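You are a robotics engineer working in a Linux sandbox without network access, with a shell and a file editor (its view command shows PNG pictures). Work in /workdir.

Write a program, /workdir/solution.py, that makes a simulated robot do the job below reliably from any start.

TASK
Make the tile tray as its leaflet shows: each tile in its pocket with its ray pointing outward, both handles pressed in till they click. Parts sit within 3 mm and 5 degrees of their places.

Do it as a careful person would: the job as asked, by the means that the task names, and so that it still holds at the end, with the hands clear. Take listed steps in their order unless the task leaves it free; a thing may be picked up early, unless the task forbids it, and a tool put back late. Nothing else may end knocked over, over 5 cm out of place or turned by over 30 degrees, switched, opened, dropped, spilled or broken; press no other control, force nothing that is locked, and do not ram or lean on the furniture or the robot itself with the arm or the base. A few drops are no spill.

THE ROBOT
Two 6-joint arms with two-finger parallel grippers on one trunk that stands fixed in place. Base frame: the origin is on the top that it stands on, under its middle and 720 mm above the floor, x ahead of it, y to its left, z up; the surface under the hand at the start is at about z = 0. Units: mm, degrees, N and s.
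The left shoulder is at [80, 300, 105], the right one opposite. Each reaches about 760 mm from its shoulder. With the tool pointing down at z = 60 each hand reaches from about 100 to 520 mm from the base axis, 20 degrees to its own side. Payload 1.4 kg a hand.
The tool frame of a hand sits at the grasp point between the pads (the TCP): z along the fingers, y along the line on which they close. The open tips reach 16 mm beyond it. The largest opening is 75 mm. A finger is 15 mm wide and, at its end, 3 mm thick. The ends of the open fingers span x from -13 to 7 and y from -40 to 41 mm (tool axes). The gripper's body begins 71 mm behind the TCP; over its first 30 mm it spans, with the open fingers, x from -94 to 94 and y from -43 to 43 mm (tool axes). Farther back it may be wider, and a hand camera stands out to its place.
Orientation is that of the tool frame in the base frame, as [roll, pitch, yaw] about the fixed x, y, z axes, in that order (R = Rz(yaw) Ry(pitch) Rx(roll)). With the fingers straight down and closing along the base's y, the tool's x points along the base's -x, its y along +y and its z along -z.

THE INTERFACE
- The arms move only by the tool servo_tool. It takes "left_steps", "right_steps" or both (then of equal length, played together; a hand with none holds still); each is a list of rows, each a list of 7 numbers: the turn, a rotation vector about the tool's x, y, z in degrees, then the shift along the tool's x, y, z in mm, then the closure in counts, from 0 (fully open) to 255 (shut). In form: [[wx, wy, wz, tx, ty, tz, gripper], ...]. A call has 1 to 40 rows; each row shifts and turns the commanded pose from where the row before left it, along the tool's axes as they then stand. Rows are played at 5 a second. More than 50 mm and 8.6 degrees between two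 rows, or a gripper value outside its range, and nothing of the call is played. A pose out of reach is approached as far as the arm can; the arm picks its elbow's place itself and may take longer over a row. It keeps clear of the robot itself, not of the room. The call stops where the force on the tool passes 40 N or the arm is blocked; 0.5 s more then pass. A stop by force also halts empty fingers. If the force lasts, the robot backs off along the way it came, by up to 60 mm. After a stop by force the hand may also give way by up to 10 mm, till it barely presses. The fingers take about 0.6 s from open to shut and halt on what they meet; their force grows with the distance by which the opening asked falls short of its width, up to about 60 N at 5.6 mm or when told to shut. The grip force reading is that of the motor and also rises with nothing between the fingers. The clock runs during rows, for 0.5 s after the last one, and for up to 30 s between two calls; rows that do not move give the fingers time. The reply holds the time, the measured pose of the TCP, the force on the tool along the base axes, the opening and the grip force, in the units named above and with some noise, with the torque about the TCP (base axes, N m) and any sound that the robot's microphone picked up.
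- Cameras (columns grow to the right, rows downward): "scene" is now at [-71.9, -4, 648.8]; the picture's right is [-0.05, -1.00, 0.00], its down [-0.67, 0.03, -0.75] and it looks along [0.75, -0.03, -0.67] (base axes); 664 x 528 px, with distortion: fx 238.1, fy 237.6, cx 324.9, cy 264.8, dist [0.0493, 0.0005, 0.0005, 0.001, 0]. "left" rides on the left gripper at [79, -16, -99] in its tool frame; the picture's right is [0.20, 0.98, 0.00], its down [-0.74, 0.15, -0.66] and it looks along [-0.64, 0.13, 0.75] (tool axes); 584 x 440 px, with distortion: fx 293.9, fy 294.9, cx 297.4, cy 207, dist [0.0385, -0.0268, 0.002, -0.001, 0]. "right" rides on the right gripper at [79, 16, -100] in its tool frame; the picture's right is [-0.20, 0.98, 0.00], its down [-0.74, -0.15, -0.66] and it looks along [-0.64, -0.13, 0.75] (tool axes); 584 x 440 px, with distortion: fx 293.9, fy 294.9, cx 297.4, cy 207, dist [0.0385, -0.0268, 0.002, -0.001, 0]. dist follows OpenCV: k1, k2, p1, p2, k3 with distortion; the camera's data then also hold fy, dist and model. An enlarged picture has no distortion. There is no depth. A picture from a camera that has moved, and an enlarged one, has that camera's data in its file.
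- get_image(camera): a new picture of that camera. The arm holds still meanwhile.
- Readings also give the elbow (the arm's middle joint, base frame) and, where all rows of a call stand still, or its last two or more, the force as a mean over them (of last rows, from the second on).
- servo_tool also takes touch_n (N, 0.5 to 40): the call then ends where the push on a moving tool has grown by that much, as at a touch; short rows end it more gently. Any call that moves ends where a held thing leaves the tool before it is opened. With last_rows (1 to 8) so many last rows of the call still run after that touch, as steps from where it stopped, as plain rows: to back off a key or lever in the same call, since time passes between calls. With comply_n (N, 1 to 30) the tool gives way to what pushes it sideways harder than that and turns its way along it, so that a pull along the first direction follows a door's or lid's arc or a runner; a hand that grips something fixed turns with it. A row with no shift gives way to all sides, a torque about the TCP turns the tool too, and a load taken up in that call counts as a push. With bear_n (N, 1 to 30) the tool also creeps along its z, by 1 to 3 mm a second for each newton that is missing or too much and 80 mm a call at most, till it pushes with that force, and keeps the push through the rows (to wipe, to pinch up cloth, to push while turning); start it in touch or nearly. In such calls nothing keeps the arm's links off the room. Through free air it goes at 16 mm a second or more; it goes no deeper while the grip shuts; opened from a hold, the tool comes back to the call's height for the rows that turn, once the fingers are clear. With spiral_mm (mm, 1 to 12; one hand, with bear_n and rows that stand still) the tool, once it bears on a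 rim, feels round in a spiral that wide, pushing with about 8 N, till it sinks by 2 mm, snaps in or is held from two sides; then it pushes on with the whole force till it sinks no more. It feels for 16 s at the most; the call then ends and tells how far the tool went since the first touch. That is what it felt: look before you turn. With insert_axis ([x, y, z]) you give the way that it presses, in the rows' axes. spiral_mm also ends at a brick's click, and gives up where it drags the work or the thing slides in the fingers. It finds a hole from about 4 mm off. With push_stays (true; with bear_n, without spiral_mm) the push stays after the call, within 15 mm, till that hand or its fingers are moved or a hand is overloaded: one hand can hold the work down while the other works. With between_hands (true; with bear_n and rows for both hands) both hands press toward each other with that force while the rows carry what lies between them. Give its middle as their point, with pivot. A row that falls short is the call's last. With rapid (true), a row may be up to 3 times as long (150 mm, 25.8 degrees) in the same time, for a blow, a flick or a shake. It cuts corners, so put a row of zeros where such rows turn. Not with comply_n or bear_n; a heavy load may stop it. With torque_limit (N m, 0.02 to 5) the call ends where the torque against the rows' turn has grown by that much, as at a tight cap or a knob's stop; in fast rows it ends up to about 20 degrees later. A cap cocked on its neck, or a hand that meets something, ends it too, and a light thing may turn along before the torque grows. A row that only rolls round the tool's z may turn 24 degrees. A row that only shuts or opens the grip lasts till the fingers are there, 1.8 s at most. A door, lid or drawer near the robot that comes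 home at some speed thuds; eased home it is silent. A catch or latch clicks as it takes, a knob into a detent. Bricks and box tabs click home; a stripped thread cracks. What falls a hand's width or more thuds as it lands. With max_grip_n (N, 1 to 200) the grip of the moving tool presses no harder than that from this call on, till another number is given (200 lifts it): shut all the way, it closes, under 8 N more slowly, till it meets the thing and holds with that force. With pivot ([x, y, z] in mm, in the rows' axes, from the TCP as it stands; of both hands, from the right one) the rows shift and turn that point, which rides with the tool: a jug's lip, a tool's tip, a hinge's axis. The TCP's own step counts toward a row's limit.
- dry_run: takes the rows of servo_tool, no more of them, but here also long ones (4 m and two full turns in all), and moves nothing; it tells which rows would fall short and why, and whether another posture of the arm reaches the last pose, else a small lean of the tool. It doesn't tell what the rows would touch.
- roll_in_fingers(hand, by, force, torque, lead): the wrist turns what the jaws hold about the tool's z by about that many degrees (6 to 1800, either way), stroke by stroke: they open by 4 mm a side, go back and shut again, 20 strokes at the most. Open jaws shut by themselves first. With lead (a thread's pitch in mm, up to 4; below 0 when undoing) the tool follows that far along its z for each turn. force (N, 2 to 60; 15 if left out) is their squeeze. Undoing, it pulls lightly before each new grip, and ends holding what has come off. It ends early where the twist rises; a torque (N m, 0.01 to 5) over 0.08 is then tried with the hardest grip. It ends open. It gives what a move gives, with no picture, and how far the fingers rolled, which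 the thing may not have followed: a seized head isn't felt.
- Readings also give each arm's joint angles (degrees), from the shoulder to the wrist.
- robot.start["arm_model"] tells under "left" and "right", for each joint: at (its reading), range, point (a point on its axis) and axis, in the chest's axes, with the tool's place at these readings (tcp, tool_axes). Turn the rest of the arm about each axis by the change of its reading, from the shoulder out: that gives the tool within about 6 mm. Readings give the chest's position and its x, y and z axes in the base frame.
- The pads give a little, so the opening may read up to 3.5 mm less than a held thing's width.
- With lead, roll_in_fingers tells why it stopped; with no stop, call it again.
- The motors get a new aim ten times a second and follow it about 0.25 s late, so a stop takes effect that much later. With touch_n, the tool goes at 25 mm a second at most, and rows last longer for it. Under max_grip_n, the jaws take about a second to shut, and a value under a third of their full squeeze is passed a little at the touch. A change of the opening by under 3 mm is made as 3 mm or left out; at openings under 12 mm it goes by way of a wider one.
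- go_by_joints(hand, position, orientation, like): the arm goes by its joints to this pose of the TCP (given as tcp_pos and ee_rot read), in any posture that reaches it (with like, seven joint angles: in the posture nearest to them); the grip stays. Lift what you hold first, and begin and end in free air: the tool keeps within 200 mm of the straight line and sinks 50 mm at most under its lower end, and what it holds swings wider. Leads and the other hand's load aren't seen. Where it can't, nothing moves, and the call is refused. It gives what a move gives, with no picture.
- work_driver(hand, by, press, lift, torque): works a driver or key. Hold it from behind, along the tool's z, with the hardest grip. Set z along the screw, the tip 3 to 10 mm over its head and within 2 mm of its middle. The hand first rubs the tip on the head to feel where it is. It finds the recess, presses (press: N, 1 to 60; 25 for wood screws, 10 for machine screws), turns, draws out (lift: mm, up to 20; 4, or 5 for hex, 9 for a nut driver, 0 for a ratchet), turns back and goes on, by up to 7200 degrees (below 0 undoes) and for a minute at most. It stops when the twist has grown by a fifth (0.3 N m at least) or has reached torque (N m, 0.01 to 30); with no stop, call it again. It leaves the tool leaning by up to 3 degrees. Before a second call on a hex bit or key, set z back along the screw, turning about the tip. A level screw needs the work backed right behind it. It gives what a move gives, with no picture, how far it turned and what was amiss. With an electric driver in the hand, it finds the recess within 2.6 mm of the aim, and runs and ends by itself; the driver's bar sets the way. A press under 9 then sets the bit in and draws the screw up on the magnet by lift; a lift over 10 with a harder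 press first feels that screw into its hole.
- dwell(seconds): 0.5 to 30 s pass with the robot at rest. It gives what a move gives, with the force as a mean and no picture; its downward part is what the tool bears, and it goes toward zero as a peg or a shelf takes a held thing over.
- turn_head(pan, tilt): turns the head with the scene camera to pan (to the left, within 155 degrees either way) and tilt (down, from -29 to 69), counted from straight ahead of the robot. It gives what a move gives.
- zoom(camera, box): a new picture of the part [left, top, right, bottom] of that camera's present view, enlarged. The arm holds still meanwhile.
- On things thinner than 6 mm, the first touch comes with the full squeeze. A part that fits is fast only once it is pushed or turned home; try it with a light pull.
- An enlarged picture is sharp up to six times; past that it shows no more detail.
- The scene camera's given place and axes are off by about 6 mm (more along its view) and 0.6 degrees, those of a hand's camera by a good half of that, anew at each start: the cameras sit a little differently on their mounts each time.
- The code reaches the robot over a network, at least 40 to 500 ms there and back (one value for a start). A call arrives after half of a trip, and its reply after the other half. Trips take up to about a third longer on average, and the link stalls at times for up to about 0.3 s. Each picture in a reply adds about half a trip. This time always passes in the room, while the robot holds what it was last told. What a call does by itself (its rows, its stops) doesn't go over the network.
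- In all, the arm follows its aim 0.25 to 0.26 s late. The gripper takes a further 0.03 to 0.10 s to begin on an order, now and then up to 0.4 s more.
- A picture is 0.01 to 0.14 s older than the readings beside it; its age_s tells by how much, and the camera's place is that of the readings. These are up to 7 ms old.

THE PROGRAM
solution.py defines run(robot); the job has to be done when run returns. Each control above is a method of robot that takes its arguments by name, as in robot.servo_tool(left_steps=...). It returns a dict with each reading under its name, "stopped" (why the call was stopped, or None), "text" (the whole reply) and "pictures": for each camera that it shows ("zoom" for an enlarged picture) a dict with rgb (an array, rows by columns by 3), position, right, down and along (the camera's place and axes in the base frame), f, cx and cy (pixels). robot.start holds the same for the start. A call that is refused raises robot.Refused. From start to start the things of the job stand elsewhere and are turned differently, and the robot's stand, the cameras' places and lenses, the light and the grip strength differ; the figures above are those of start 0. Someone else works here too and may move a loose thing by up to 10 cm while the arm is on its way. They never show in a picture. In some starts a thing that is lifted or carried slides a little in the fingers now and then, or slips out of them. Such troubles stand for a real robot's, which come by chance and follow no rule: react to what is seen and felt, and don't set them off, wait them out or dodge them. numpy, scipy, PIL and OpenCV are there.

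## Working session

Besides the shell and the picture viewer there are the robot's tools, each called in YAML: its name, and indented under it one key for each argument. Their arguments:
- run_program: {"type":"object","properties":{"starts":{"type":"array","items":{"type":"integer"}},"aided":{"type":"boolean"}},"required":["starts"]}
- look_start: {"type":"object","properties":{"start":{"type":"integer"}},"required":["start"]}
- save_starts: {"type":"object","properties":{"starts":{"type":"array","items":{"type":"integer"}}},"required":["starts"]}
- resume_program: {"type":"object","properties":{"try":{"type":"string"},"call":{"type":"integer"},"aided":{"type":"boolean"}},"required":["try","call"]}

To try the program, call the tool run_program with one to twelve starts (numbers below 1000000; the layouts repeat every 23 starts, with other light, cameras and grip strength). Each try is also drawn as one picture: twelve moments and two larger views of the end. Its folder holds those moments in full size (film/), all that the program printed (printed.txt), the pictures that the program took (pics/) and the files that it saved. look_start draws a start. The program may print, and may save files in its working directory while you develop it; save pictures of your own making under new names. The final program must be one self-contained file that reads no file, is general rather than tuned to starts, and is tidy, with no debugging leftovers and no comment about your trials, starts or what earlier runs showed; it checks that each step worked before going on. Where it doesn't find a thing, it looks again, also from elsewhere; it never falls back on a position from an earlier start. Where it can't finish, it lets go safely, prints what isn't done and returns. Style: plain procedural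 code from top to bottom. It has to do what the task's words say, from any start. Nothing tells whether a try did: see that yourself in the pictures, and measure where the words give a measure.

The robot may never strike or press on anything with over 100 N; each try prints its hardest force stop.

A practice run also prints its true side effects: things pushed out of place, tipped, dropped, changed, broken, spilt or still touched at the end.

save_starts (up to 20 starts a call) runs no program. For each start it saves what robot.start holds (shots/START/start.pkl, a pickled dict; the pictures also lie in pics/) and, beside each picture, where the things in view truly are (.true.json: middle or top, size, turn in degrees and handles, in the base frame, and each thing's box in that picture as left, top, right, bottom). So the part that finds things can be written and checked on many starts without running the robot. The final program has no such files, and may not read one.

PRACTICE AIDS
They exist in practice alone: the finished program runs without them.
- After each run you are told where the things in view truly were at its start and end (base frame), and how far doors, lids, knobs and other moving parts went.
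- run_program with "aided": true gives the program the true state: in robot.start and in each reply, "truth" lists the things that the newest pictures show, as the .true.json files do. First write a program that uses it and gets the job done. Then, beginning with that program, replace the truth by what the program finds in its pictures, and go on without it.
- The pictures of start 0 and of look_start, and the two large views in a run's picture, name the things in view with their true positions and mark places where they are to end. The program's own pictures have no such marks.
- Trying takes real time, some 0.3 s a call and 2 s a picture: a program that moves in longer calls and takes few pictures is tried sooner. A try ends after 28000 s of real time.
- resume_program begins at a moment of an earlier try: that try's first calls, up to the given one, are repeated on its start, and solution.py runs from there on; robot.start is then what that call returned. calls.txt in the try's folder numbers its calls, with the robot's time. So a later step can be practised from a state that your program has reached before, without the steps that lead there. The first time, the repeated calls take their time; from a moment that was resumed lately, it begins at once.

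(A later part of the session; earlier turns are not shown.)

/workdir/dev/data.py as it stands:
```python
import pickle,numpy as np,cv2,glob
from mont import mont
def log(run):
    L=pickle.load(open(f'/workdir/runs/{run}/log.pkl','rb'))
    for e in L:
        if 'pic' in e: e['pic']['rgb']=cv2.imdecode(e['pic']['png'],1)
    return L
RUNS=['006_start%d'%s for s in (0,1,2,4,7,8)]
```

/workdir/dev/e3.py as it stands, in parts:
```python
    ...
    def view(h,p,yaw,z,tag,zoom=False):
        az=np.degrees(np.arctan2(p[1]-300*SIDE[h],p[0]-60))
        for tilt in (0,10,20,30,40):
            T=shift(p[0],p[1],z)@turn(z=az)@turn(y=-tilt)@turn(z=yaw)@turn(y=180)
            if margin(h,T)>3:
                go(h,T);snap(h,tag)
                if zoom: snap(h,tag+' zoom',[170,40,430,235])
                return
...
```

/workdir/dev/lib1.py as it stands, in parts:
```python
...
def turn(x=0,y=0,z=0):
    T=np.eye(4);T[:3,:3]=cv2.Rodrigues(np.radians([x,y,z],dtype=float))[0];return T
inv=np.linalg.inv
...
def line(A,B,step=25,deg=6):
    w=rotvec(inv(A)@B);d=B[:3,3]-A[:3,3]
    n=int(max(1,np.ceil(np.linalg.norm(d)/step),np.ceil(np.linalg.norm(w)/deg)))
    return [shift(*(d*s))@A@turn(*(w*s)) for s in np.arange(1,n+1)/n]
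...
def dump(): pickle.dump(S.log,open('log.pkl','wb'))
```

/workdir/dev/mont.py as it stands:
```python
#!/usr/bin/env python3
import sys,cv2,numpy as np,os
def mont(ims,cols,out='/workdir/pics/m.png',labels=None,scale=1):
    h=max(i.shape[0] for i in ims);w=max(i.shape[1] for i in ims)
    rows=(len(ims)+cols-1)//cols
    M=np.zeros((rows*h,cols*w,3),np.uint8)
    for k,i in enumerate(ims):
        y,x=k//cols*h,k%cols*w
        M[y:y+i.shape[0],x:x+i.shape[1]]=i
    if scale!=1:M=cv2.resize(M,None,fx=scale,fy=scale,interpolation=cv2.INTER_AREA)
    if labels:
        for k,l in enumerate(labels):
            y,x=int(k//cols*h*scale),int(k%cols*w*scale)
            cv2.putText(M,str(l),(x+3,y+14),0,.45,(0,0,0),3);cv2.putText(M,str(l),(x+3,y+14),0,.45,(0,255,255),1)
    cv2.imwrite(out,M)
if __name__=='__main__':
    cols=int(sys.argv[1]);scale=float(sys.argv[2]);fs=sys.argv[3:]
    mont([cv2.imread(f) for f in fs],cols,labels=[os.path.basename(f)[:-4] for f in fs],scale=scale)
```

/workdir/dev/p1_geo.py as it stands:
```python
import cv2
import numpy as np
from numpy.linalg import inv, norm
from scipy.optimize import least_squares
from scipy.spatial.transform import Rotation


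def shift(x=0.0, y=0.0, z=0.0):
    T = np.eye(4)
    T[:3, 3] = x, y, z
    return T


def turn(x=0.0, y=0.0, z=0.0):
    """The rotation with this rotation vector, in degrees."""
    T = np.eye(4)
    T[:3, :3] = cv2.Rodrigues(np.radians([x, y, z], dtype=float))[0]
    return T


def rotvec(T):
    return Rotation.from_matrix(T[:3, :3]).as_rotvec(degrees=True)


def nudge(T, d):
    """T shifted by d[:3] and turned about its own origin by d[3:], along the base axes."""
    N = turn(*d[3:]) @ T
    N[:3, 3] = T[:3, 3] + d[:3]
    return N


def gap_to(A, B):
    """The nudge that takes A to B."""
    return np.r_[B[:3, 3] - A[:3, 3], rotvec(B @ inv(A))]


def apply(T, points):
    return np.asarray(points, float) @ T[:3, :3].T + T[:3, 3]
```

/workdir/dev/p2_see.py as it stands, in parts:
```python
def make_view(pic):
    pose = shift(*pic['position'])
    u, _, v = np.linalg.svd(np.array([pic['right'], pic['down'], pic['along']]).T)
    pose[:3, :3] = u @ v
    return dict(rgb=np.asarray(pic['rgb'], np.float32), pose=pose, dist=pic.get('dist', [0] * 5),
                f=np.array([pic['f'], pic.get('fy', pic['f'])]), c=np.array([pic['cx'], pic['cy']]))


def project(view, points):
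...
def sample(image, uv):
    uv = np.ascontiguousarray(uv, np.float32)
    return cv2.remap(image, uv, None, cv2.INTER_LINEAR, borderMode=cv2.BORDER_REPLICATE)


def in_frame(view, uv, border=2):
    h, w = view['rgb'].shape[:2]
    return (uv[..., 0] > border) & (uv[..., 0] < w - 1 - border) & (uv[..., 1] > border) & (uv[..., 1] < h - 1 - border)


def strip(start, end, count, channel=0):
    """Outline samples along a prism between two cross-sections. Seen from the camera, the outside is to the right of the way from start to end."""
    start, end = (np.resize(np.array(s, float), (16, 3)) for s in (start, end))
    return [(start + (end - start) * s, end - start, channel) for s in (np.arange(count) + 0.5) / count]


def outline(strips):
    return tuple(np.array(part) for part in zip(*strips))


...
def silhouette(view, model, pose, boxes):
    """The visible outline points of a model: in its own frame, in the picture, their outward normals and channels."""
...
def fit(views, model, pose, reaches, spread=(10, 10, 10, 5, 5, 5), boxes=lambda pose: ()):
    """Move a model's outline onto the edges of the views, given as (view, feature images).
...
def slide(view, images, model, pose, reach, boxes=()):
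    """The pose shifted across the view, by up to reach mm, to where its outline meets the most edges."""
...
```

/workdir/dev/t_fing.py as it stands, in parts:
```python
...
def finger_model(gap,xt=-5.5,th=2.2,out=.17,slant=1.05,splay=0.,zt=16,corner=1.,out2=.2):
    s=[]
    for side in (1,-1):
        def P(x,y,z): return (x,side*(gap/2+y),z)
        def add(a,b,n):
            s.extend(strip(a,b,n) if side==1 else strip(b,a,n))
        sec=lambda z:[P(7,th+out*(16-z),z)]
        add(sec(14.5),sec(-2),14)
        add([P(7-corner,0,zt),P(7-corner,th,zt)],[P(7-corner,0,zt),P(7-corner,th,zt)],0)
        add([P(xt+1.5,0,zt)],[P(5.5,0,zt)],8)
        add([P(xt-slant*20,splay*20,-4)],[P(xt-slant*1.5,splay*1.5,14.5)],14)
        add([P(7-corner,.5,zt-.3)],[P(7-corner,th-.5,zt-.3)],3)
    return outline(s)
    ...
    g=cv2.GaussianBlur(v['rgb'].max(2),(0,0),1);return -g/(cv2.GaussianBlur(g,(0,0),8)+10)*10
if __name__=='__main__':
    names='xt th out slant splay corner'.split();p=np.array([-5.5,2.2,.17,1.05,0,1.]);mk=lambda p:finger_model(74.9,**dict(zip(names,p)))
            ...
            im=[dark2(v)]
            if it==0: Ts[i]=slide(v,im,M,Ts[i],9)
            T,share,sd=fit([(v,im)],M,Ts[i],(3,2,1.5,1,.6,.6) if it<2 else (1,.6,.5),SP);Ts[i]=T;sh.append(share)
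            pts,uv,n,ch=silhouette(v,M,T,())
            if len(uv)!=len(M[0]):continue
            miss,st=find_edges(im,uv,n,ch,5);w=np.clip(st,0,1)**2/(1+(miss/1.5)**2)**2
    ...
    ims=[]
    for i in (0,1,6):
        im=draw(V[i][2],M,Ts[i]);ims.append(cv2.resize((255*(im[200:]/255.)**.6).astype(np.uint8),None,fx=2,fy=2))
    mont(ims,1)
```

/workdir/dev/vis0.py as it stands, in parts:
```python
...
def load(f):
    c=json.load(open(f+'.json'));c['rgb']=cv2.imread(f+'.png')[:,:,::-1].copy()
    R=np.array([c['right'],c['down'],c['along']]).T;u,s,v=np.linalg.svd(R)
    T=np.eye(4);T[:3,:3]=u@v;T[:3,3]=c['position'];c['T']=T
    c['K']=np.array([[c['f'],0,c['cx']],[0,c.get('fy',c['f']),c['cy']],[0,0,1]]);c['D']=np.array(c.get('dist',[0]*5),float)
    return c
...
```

View /workdir/pics/m.png

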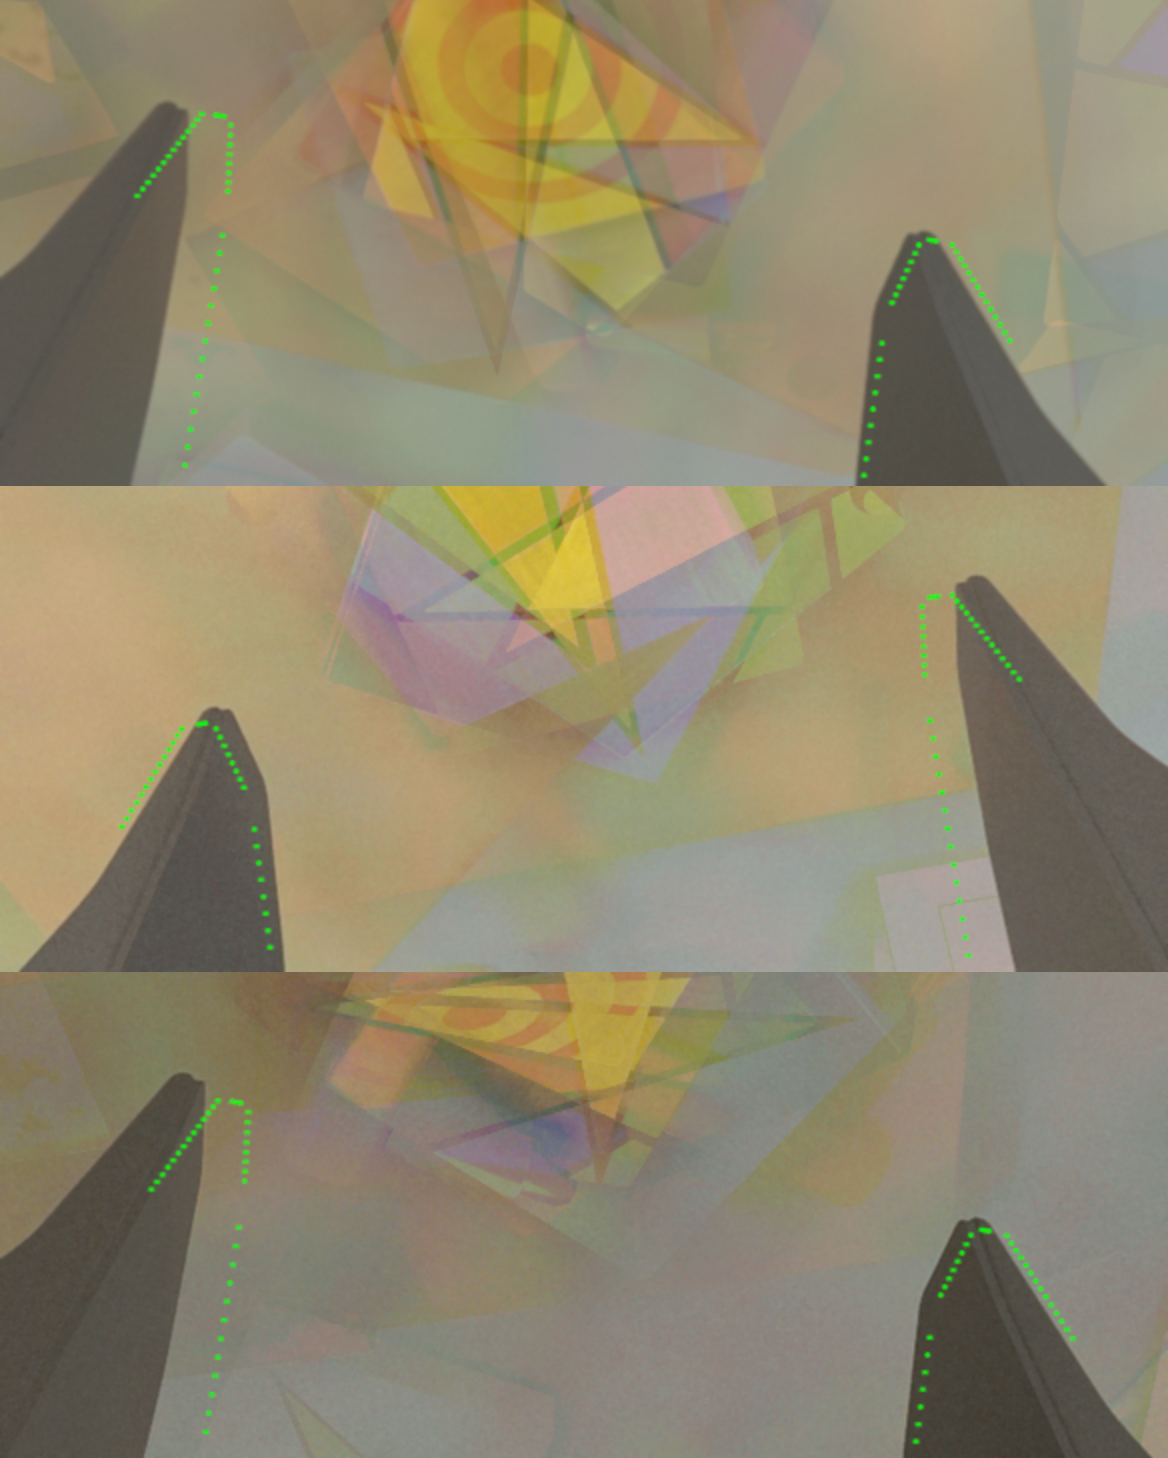

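```bash
cd /workdir/dev; sed -i 's/s.extend(strip(a,b,n) if side==1 else strip(b,a,n))/s.extend(strip(b,a,n) if side==1 else strip(a,b,n))/' t_fing.py
python3 - <<'EOF'
s=open('t_fing.py').read()
s=s.replace("            if it==0: Ts[i]=slide(v,im,M,Ts[i],9)\n","""            if it==0:
                d=-v['pose'][:3,3]/norm(v['pose'][:3,3])
                Ts[i]=max((fit([(v,im)],M,slide(v,im,M,shift(*(d*k)),9),(2,1.5,1,1),SP) for k in (-8,-4,0,4,8)),key=lambda f:f[1])[0]
""").replace("(3,2,1.5,1,.6,.6) if it<2 else (1,.6,.5),SP)","(1.5,1,.6,.6) if it<2 else (1,.6,.5),SP)").replace("for i in (0,1,6)","for i in (0,1)").replace("mont(ims,1)","mont(ims,1,scale=.8)")
open('t_fing.py','w').write(s)
EOF
python3 t_fing.py
```

```text
{'xt': -5.5, 'th': 2.2, 'out': 0.17, 'slant': 1.05, 'splay': 0.0, 'corner': 1.0} 0.7958094009297431
{'xt': -5.5, 'th': 2.2, 'out': 0.17, 'slant': 1.05, 'splay': 0.0, 'corner': 1.0} 0.7959505021463491
{'xt': -5.5, 'th': 2.2, 'out': 0.17, 'slant': 1.05, 'splay': 0.0, 'corner': 1.0} 0.7668854013264325
{'xt': -5.5, 'th': 2.2, 'out': 0.17, 'slant': 1.05, 'splay': 0.0, 'corner': 1.0} 0.7699199484786267
{'xt': -5.5, 'th': 2.2, 'out': 0.17, 'slant': 1.05, 'splay': 0.0, 'corner': 1.0} 0.7719040754627536
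{'xt': -5.5, 'th': 2.2, 'out': 0.17, 'slant': 1.05, 'splay': 0.0, 'corner': 1.0} 0.7769091596882246
006_start0 left [-0.79 -2.48 -0.77] 0.76
006_start0 right [ 0.83  2.26 -0.87] 0.78
006_start1 left [ 2.3  -1.72 -0.9 ] 0.77
006_start1 right [-3.38 -2.35  1.9 ] 0.81
006_start2 left [-1.86  0.43  2.1 ] 0.77
006_start2 right [ 0.14  3.07 -2.08] 0.78
006_start4 left [ 2.97 -0.06 -8.44] 0.68
006_start4 right [-3.58  4.32 -0.15] 0.81
006_start7 left [ 0.53  2.01 -1.44] 0.81
006_start7 right [-3.67  0.7  -2.76] 0.82
006_start8 left [-7.18 -2.58  3.54] 0.69
006_start8 right [-1.14 -1.44 -0.29] 0.75
005_start6 left [-2.83  5.08 -4.31] 0.85
005_start6 right [-2.6  -1.35  0.29] 0.81
[-1.45  0.42 -1.01]
```

View /workdir/pics/m.png

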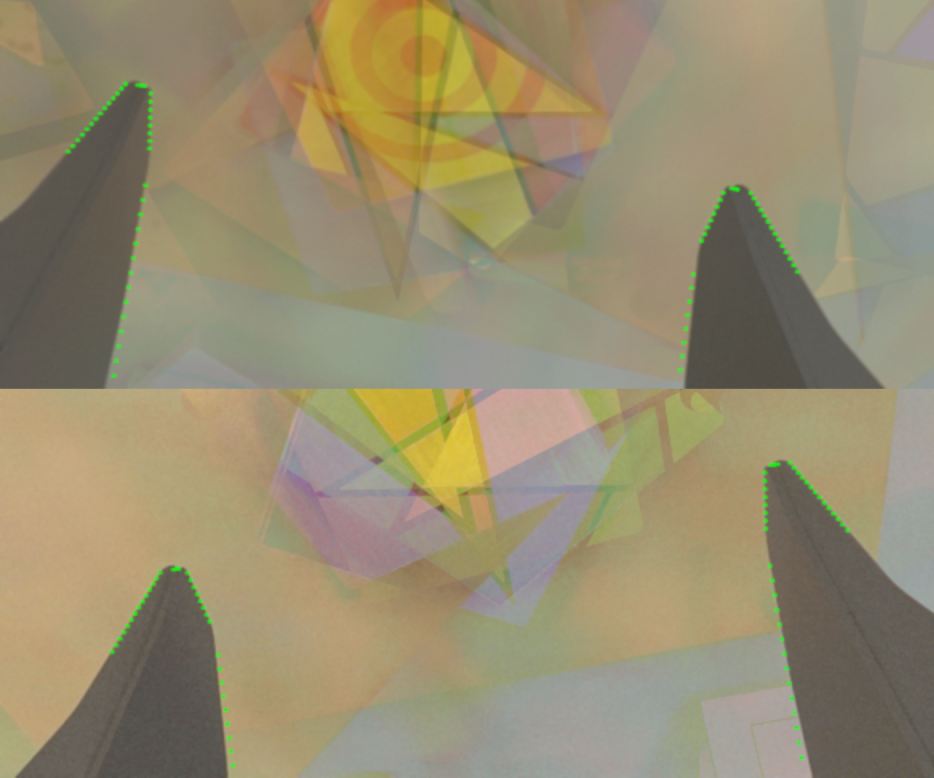

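```bash
cd /workdir/dev; sed -i 's/add(\[P(xt-slant\*20,splay\*20,-4)\]/add([P(xt-slant*14,splay*14,2)]/' t_fing.py; python3 t_fing.py | sed -n '6p;21p'; cat > t_tile0.py <<'EOF'
from t_tray import *
import lib1 as K
def tile_model(r=.8,half=24):
    s=[]
    sec=[(half-r+r*np.cos(a),-r+r*np.sin(a)) for a in np.radians([0,30,60,90])]+[(half-r+r*np.cos(a),-10+r-r*np.sin(a)) for a in np.radians([0,30,60,90])]
    for k in range(4):
        Q=turn(z=90*k);s+=strip(apply(Q,[(x,-21,z) for x,z in sec]),apply(Q,[(x,21,z) for x,z in sec]),20)
    return outline(s)
def top(v,T,half=30,step=.125):
    g=np.arange(-half,half,step)+step/2;X,Y=np.meshgrid(-g,-g,indexing='ij')
    return sample(v['rgb'],project(v,apply(T,np.dstack([X,Y,0*X]))))
if __name__=='__main__':
    M=tile_model();ims={};
    for r in RUNS:
        for e in log(r):
            if e['tag'].endswith('tile zoom'):
                n=e['tag'].split()[0];t=[t for t in e['truth'] if t['name']==n+' tile']
                if not t or t[0]['tilt']:continue
                t=t[0];v=make_view(e['pic']);T=shift(*t['centre'])@turn(z=t['yaw'])@shift(z=5)
                g=cv2.GaussianBlur(v['rgb'],(0,0),1.2)+8;im=[g/g.sum(2,keepdims=True)*40]
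                T=slide(v,im,M,T,28);T,sh,sd=fit([(v,im)],M,T,(5,4,3,2,1,1,.6,.5))
                ims.setdefault(n,[]).append((sh,top(v,T)))
    out=[];lab=[]
    for n,l in ims.items():
        l.sort(key=lambda a:-a[0]);print(n,[round(a[0],2) for a in l])
        im=np.median([a[1] for a in l if a[0]>.9] or [l[0][1]],0).astype(np.uint8)[:,:,::-1].copy()
        for x in range(-28,29,4):
            p=int((30-x)*8);cv2.line(im,(0,p),(6,p),(255,255,255));cv2.putText(im,str(x),(8,p+4),0,.33,(255,255,255));cv2.line(im,(p,0),(p,6),(255,255,255));cv2.putText(im,str(x),(p-8,18),0,.33,(255,255,255))
        out.append(im);lab.append('          '+n)
    pickle.dump(ims,open('tops.pkl','wb'));mont(out,3,labels=lab)
EOF
python3 t_tile0.py
```

```text
{'xt': -4.132, 'th': 2.58, 'out': 0.176, 'slant': 0.884, 'splay': -0.003, 'corner': 0.067} 0.980406434992901
[-2.05  0.43 -0.75]
teal [np.float64(1.0), np.float64(0.99), np.float64(0.98), np.float64(0.94), np.float64(0.85)]
blue [np.float64(0.99), np.float64(0.98), np.float64(0.92), np.float64(0.76)]
purple [np.float64(0.99), np.float64(0.94), np.float64(0.94), np.float64(0.91), np.float64(0.84), np.float64(0.78)]
green [np.float64(0.96), np.float64(0.96), np.float64(0.94), np.float64(0.94), np.float64(0.94), np.float64(0.88)]
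yellow [np.float64(0.98), np.float64(0.94), np.float64(0.92), np.float64(0.91)]
pink [np.float64(0.98), np.float64(0.98), np.float64(0.98), np.float64(0.8), np.float64(0.74), 0.0]
white [np.float64(0.98), np.float64(0.95), np.float64(0.94), np.float64(0.9), np.float64(0.86), np.float64(0.82)]
orange [np.float64(0.99), np.float64(0.99), np.float64(0.99), np.float64(0.99), np.float64(0.96), np.float64(0.91)]
red [np.float64(0.99), np.float64(0.96), np.float64(0.95), np.float64(0.92), np.float64(0.82)]
```

View /workdir/pics/m.png

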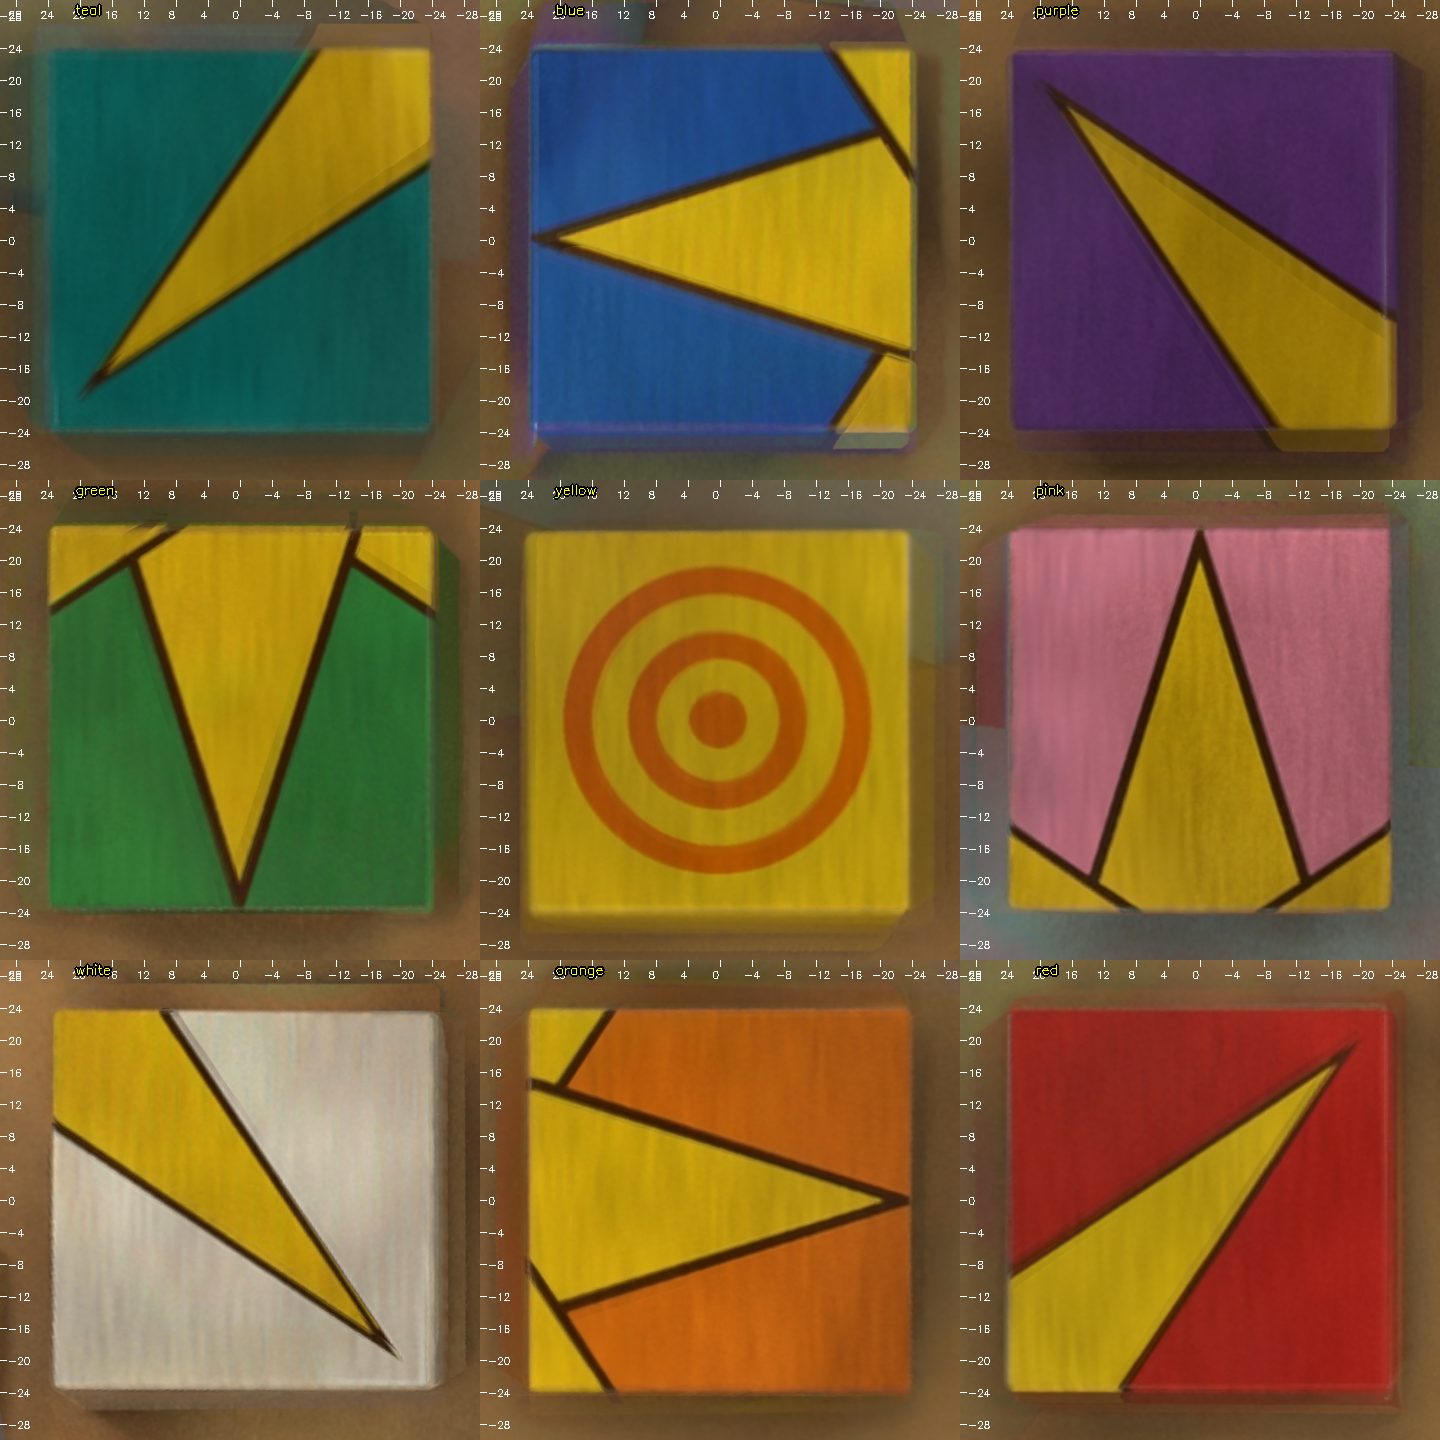

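```bash
cd /workdir/dev
python3 -c "
import pickle,numpy as np
np.set_printoptions(precision=2,suppress=True,linewidth=200)
T=pickle.load(open('tops.pkl','rb'))
for n,l in T.items():
    o=[]
    for sh,im in l:
        if sh<.9: continue
        p=im[70:410,70:410].reshape(-1,3);y=(np.minimum(p[:,0],p[:,1])-p[:,2])/p.max(1)
        Y=np.median(p[y>.55],0);B=np.median(p[y<.5],0);o.append(np.r_[Y,B,np.median(y[y>.55]),np.median(y[y<.5])])
    o=np.array(o);print(n,'yellow',o[:,:3].mean(0),'body/Yr',(o[:,3:6]/o[:,:1]).mean(0),(o[:,3:6]/o[:,:1]).std(0),'y',o[:,6].min(),o[:,6].max(),o[:,7].max())
"
cat > p3_parts.py <<'EOF'


POCKETS = {'yellow': (0, 0), 'blue': (1, 0), 'orange': (-1, 0), 'green': (0, 1), 'pink': (0, -1),
           'teal': (1, 1), 'purple': (1, -1), 'white': (-1, 1), 'red': (-1, -1)}
BODY_COLOURS = {'yellow': (0.99, 0.44, 0.06), 'blue': (0.16, 0.40, 0.72), 'orange': (0.99, 0.47, 0.08),
                'green': (0.23, 0.59, 0.25), 'pink': (0.99, 0.56, 0.63), 'teal': (0.06, 0.49, 0.46),
                'purple': (0.42, 0.22, 0.52), 'white': (1.00, 0.96, 0.89), 'red': (0.83, 0.16, 0.13)}
PITCH = 53.0
TRAY_TOP = 24.0
TILE_PROUD = 5.4
RINGS = (3.5, 7.8, 11.0, 15.7, 19.2)
RAYS = {1: [(-23, 24), (-14.0, 24), (-20.5, 12.7), (20.2, 0), (-20.5, -12.7), (-14.0, -24), (-23, -24)],
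        2: [(-24, -10.0), (16.4, 16.4), (-10.0, -24), (-24, -24)]}


def kind_of(name):
    """0 for the middle tile, 1 for an edge tile, 2 for a corner tile."""
    return int(np.abs(POCKETS[name]).sum())


def ray_turn(name):
    """From a tile's own frame (its top face, lying as in the finished tray) to the frame of its pattern."""
    x, y = POCKETS[name]
    return turn(z=np.degrees(np.arctan2(y, x)) - 45 * (kind_of(name) == 2))


def circle(x, y, z, radius, count, channel, outward=True):
    strips = []
    for angle in np.arange(count) * 360 / count:
        Q = shift(x, y, z) @ turn(z=angle)
        ends = apply(Q, [(radius, -0.1, 0)]), apply(Q, [(radius, 0.1, 0)])
        strips += strip(*(ends if outward else ends[::-1]), 1, channel)
    return strips


def rail(quarter, section, start, end, count):
    """Outline along y of a cross-section given in x and z, turned by so many quarter turns."""
    return strip(*(apply(turn(z=90 * quarter), [(x, y, z) for x, z in section]) for y in (start, end)), count)


def tray_outline():
    strips = []
    for k in range(4):
        far, wide = (114, 91) if k % 2 else (91, 114)
        strips += rail(k, [(far, 0), (far, -14)], 34 - wide, wide - 34, 24)
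        for mid in (-PITCH, 0, PITCH):
            strips += rail(k, [(77.9, 0), (77.9, -4.6)], mid + 22, mid - 22, 7)
            strips += rail(k, [(28.2, -4.6), (28.2, -2), (26.5, -0.3)], mid - 22, mid + 22, 7)
            strips += rail(k, [(24.8, -4.6), (24.8, -2), (26.5, -0.3)], mid + 22, mid - 22, 7)
        strips += circle(36 * (-1) ** k, 98 * (-1) ** (k // 2), 0, 3.4, 12, 0)
    return outline(strips)


def tile_outline(kind):
    edge = [(23.3 + 0.7 * np.cos(a), z + 0.7 * np.sin(a) * s) for z, s in ((-0.7, 1), (-9.3, -1)) for a in (0, 0.5, 1, 1.57)]
    strips = [s for k in range(4) for s in rail(k, edge, -21, 21, 18)]
    if kind == 0:
        for i, radius in enumerate(RINGS[1:]):
            strips += circle(0, 0, 0, radius, 14, 1, i % 2 == 0)
    else:
        for a, b in zip(RAYS[kind], RAYS[kind][1:]):
            a, b = np.r_[a, 0], np.r_[b, 0]
            if max(abs(a + b)) < 46.5:
                strips += strip([b + 0.1 * (a - b)], [a + 0.1 * (b - a)], int(norm(b - a) / 2.2), 1)
    return outline(strips)


def tile_pattern(kind):
    """A tile's face at 1 mm a pixel, x along the columns: +1 where it is yellow, -1 where it must not be."""
    x, y = np.meshgrid(np.arange(-32.0, 33), np.arange(-32.0, 33))
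    edge = np.maximum(abs(x), abs(y))
    if kind == 0:
        yellow = np.searchsorted(RINGS, np.hypot(x, y)) % 2
    else:
        yellow = cv2.fillPoly(np.zeros(x.shape, np.uint8), [np.int32((np.array(RAYS[kind]) + 32) * 16)], 1, shift=4)
    return np.where(edge <= 23, 2.0 * yellow - 1, -0.5 * (edge > 25) * (edge < 29)).astype(np.float32)


def finger_outline(gap):
    strips = []
    for side in (1, -1):
        for a, b, count in (((7, 5.8, -2), (7, 2.85, 14.5), 14), ((6.9, 2.1, 15.7), (6.9, 0.5, 15.7), 3),
                            ((5.5, 0, 16), (-2.6, 0, 16), 8), ((-5.4, 0, 14.5), (-16.5, 0, 2), 14)):
            strips += strip(*[[(x, side * (gap / 2 + y), z)] for x, y, z in (a, b)[::side]], count)
    return outline(strips)


TRAY = tray_outline()
TILES = [tile_outline(kind) for kind in range(3)]
PATTERNS = [tile_pattern(kind) for kind in range(3)]


def features(view, name):
    """Pictures derived from a view, scaled so that a clear edge is a step of about one."""
    if name not in view:
        rgb = cv2.GaussianBlur(view['rgb'], (0, 0), 0.8)
        level = cv2.GaussianBlur(rgb.max(2), (0, 0), 6) + 10
        top = rgb.max(2) + 4
        view[name] = {
            'dark': lambda: -rgb[..., :2].mean(2) / level * 7,
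            'colour': lambda: rgb / level[..., None] * 9,
            'hue': lambda: (rgb + 8) / (rgb + 8).sum(2, keepdims=True) * 30,
            'yellow': lambda: (rgb[..., :2].min(2) - rgb[..., 2]) / level * 8,
            'is yellow': lambda: np.clip(((rgb[..., :2].min(2) - rgb[..., 2]) / top - 0.42) / 0.18, 0, 1),
            'vivid': lambda: (1 - rgb[..., 2] / top) * 12,
        }[name]()
    return view[name]


def plan_view(view, image, low, high, z, step):
    """An image as seen from above on the level z; x runs along the columns. Also tells what the view shows of it."""
    x, y = np.meshgrid(np.arange(low[0], high[0], step), np.arange(low[1], high[1], step))
    uv = project(view, np.dstack([x, y, np.full(x.shape, z)]))
    shown = in_frame(view, uv)
    if 'hidden' in view:
        shown &= sample(view['hidden'], uv) == 0
    return sample(image, uv), shown


def tile_guesses(view, kind, near, radius):
    """Poses, best first and with their scores, at which a tile's pattern matches the yellow near a point."""
    step, size = 1.5, 57
    low = np.array(near[:2]) - radius - step * (size // 2)
    yellow, shown = plan_view(view, features(view, 'is yellow'), low, 2 * np.array(near[:2]) - low + 1, near[2], step)
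    yellow = cv2.GaussianBlur(np.where(shown, yellow, 0.25).astype(np.float32), (0, 0), 0.8)
    sight = near - view['pose'][:3, 3]
    flatten = np.c_[np.eye(2), -sight[:2] / sight[2]]
    leans = [np.eye(4)] + [turn(15 * np.cos(a), 15 * np.sin(a)) for a in np.arange(6) * np.pi / 3]
    guesses = []
    for lean in leans:
        for yaw in range(0, 360 if kind else 90, 10):
            R = lean @ turn(z=yaw)
            A = flatten @ R[:3, :2] / step
            T = cv2.warpAffine(PATTERNS[kind], np.c_[A, size // 2 - A @ [32, 32]], (size, size))
            T = np.where(T > 0, T / T[T > 0].sum(), -T / T[T < 0].sum())
            _, score, _, at = cv2.minMaxLoc(cv2.matchTemplate(yellow, T, cv2.TM_CCORR))
            guesses.append((score, shift(*(low + step * (np.array(at) + size // 2)), near[2]) @ R))
    return sorted(guesses, key=lambda g: -g[0])


def fit_tile(view, kind, pose, reaches, spread, boxes=()):
    """Fit a tile's pattern pose: by colour alone while far off, then by the sharp edges."""
    rough, fine = [r for r in reaches if r >= 2], [r for r in reaches if r < 2]
    if rough:
        pose = fit([(view, [features(view, 'hue'), features(view, 'yellow')])], TILES[kind], pose, rough, spread, lambda _: boxes)[0]
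    return fit([(view, [features(view, 'colour'), features(view, 'yellow')])], TILES[kind], pose, fine, spread, lambda _: boxes)[:2]


def tile_face(view, kind, pose):
    """How well the face at this pattern pose matches the pattern, and the name that its colour gives it."""
    inner = cv2.blur(PATTERNS[kind], (3, 3))
    colours, yellows = [], []
    for sign in (1, -1):
        y, x = np.nonzero(sign * inner > 0.95)
        uv = project(view, apply(pose, np.c_[x - 32, y - 32, 0 * x]))[None]
        seen = in_frame(view, uv)[0] & (sample(view['hidden'], uv)[0] == 0 if 'hidden' in view else True)
        if seen.mean() < 0.4:
            return 0.0, None
        colours.append(np.median(sample(view['rgb'], uv)[0][seen], 0))
        yellows.append(sample(features(view, 'is yellow'), uv)[0][seen].mean())
    body = colours[1] / (colours[0][0] + 1)
    off, name = min((norm(body - BODY_COLOURS[name]), name) for name in POCKETS if kind_of(name) == kind)
    return yellows[0] - yellows[1], name if off < 0.3 else None


def find_tile(view, kind, near, radius, spread=(10, 10, 10, 10, 10, 10)):
    """The best tile of a kind near a point: its name, its pose and the quality of the match, or None."""
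    found = []
    for score, guess in tile_guesses(view, kind, np.array(near, float), radius)[:4]:
        if score > 0.35:
            pose, share = fit_tile(view, kind, guess, (4, 3, 2, 1.5, 1, 0.7, 0.5), spread)
            match, name = tile_face(view, kind, pose)
            if name and match > 0.5 and share > 0.55 and pose[2, 2] > 0.75:
                found.append((share + match, name, pose @ inv(ray_turn(name))))
    if found:
        quality, name, pose = max(found, key=lambda f: f[0])
        return name, pose, quality
EOF
cat > tc.py <<'EOF'
import time,pickle,sys
for f in ('p1_geo','p2_see','p3_parts'): exec(open(f'/workdir/dev/{f}.py').read())
from data import *
np.set_printoptions(precision=2,suppress=True,linewidth=200)
def draw(v,model,pose,boxes=(),im=None,col=(0,255,0)):
    if im is None: im=np.clip(v['rgb'],0,255).astype(np.uint8)[:,:,::-1].copy()
    p,uv,n,ch=silhouette(v,model,pose,boxes)
    for a in uv: cv2.circle(im,tuple((a*16).astype(int)),10,col,-1,cv2.LINE_AA,4)
    return im
def yaw_of(T): return np.degrees(np.arctan2(T[1,0],T[0,0]))
def wrap(a,p=360): return (a+p/2)%p-p/2
EOF
cat > t_tile.py <<'EOF'
from tc import *
bad=[];lab=[];Q=[];t0=time.time();n=0
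for r in RUNS:
    for e in log(r):
        if ' tile' in e['tag']:
            name=e['tag'].split()[0];t=[t for t in e['truth'] if t['name']==name+' tile']
            if not t: continue
            t=t[0];v=make_view(e['pic']);n+=1
            f=find_tile(v,kind_of(name),[*t['centre'][:2],20],30)
            dy=wrap(yaw_of(f[1])-t['yaw']-90,90 if name=='yellow' else 360) if f else 99
            if f:Q.append(f[2])
            if not f or f[0]!=name or abs(dy)>6 or f[2]<1.6:
                print(r,e['tag'],t['tilt'],f and (f[0],round(dy,1),round(f[2],2)));lab.append(r+e['tag'])
                bad.append(draw(v,TILES[kind_of(name)],f[1]@ray_turn(f[0])) if f else v['rgb'].astype(np.uint8)[:,:,::-1])
print(n,(time.time()-t0)/n,np.percentile(Q,[0,5,25,50,75]))
if bad: mont(bad[:12],4,labels=lab[:12],scale=.7)
EOF
python3 t_tile.py
```

```text
teal yellow [158.52 125.83  10.96] body/Yr [0.08 0.53 0.49] [0.02 0.02 0.02] y 0.6920631 0.75080776 -0.71719664
blue yellow [193.72 155.88  19.25] body/Yr [0.19 0.38 0.69] [0.04 0.01 0.05] y 0.6341887 0.7631349 -0.61115134
purple yellow [154.13 120.89   8.68] body/Yr [0.49 0.27 0.59] [0.02 0.01 0.03] y 0.71243626 0.74851584 -0.5147556
green yellow [183.57 148.05  12.71] body/Yr [0.25 0.55 0.25] [0.03 0.03 0.01] y 0.7071785 0.78153324 0.048981756
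yellow yellow [178.42 141.57  16.96] body/Yr [0.93 0.44 0.04] [0.   0.01 0.03] y 0.65121967 0.75013334 0.47230086
pink yellow [167.86 135.98  13.68] body/Yr [1.   0.59 0.66] [0.02 0.01 0.02] y 0.6913261 0.7775663 -0.053217392
white yellow [177.42 141.03  14.48] body/Yr [1.   0.96 0.84] [0.04 0.07 0.08] y 0.67130196 0.75601053 0.14991039
orange yellow [187.57 151.15  14.41] body/Yr [0.95 0.49 0.09] [0.04 0.03 0.02] y 0.6997332 0.7749429 0.44867828
red yellow [188.51 151.96  17.9 ] body/Yr [0.81 0.19 0.14] [0.01 0.01 0.01] y 0.6410277 0.7543932 0.067407206
006_start0 blue tile 0 ('blue', np.float64(-3.7), np.float64(1.53))
006_start0 yellow tile 0 ('yellow', np.float64(-0.7), np.float64(1.57))
006_start1 teal tile 0 None
006_start1 teal tile 0 ('teal', np.float64(-8.4), np.float64(1.71))
006_start1 yellow tile 18 None
006_start1 yellow tile 18 None
006_start1 blue tile 19 ('blue', np.float64(3.4), np.float64(1.58))
006_start4 yellow tile 18 None
006_start4 yellow tile 18 None
006_start4 yellow tile zoom 18 None
006_start4 pink tile 0 None
006_start4 pink tile zoom 0 None
006_start7 blue tile 0 ('blue', np.float64(1.0), np.float64(1.5))
006_start7 blue tile 0 ('blue', np.float64(1.1), np.float64(1.54))
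162 0.25186797866114863 [1.5  1.64 1.79 1.89 1.94]
```

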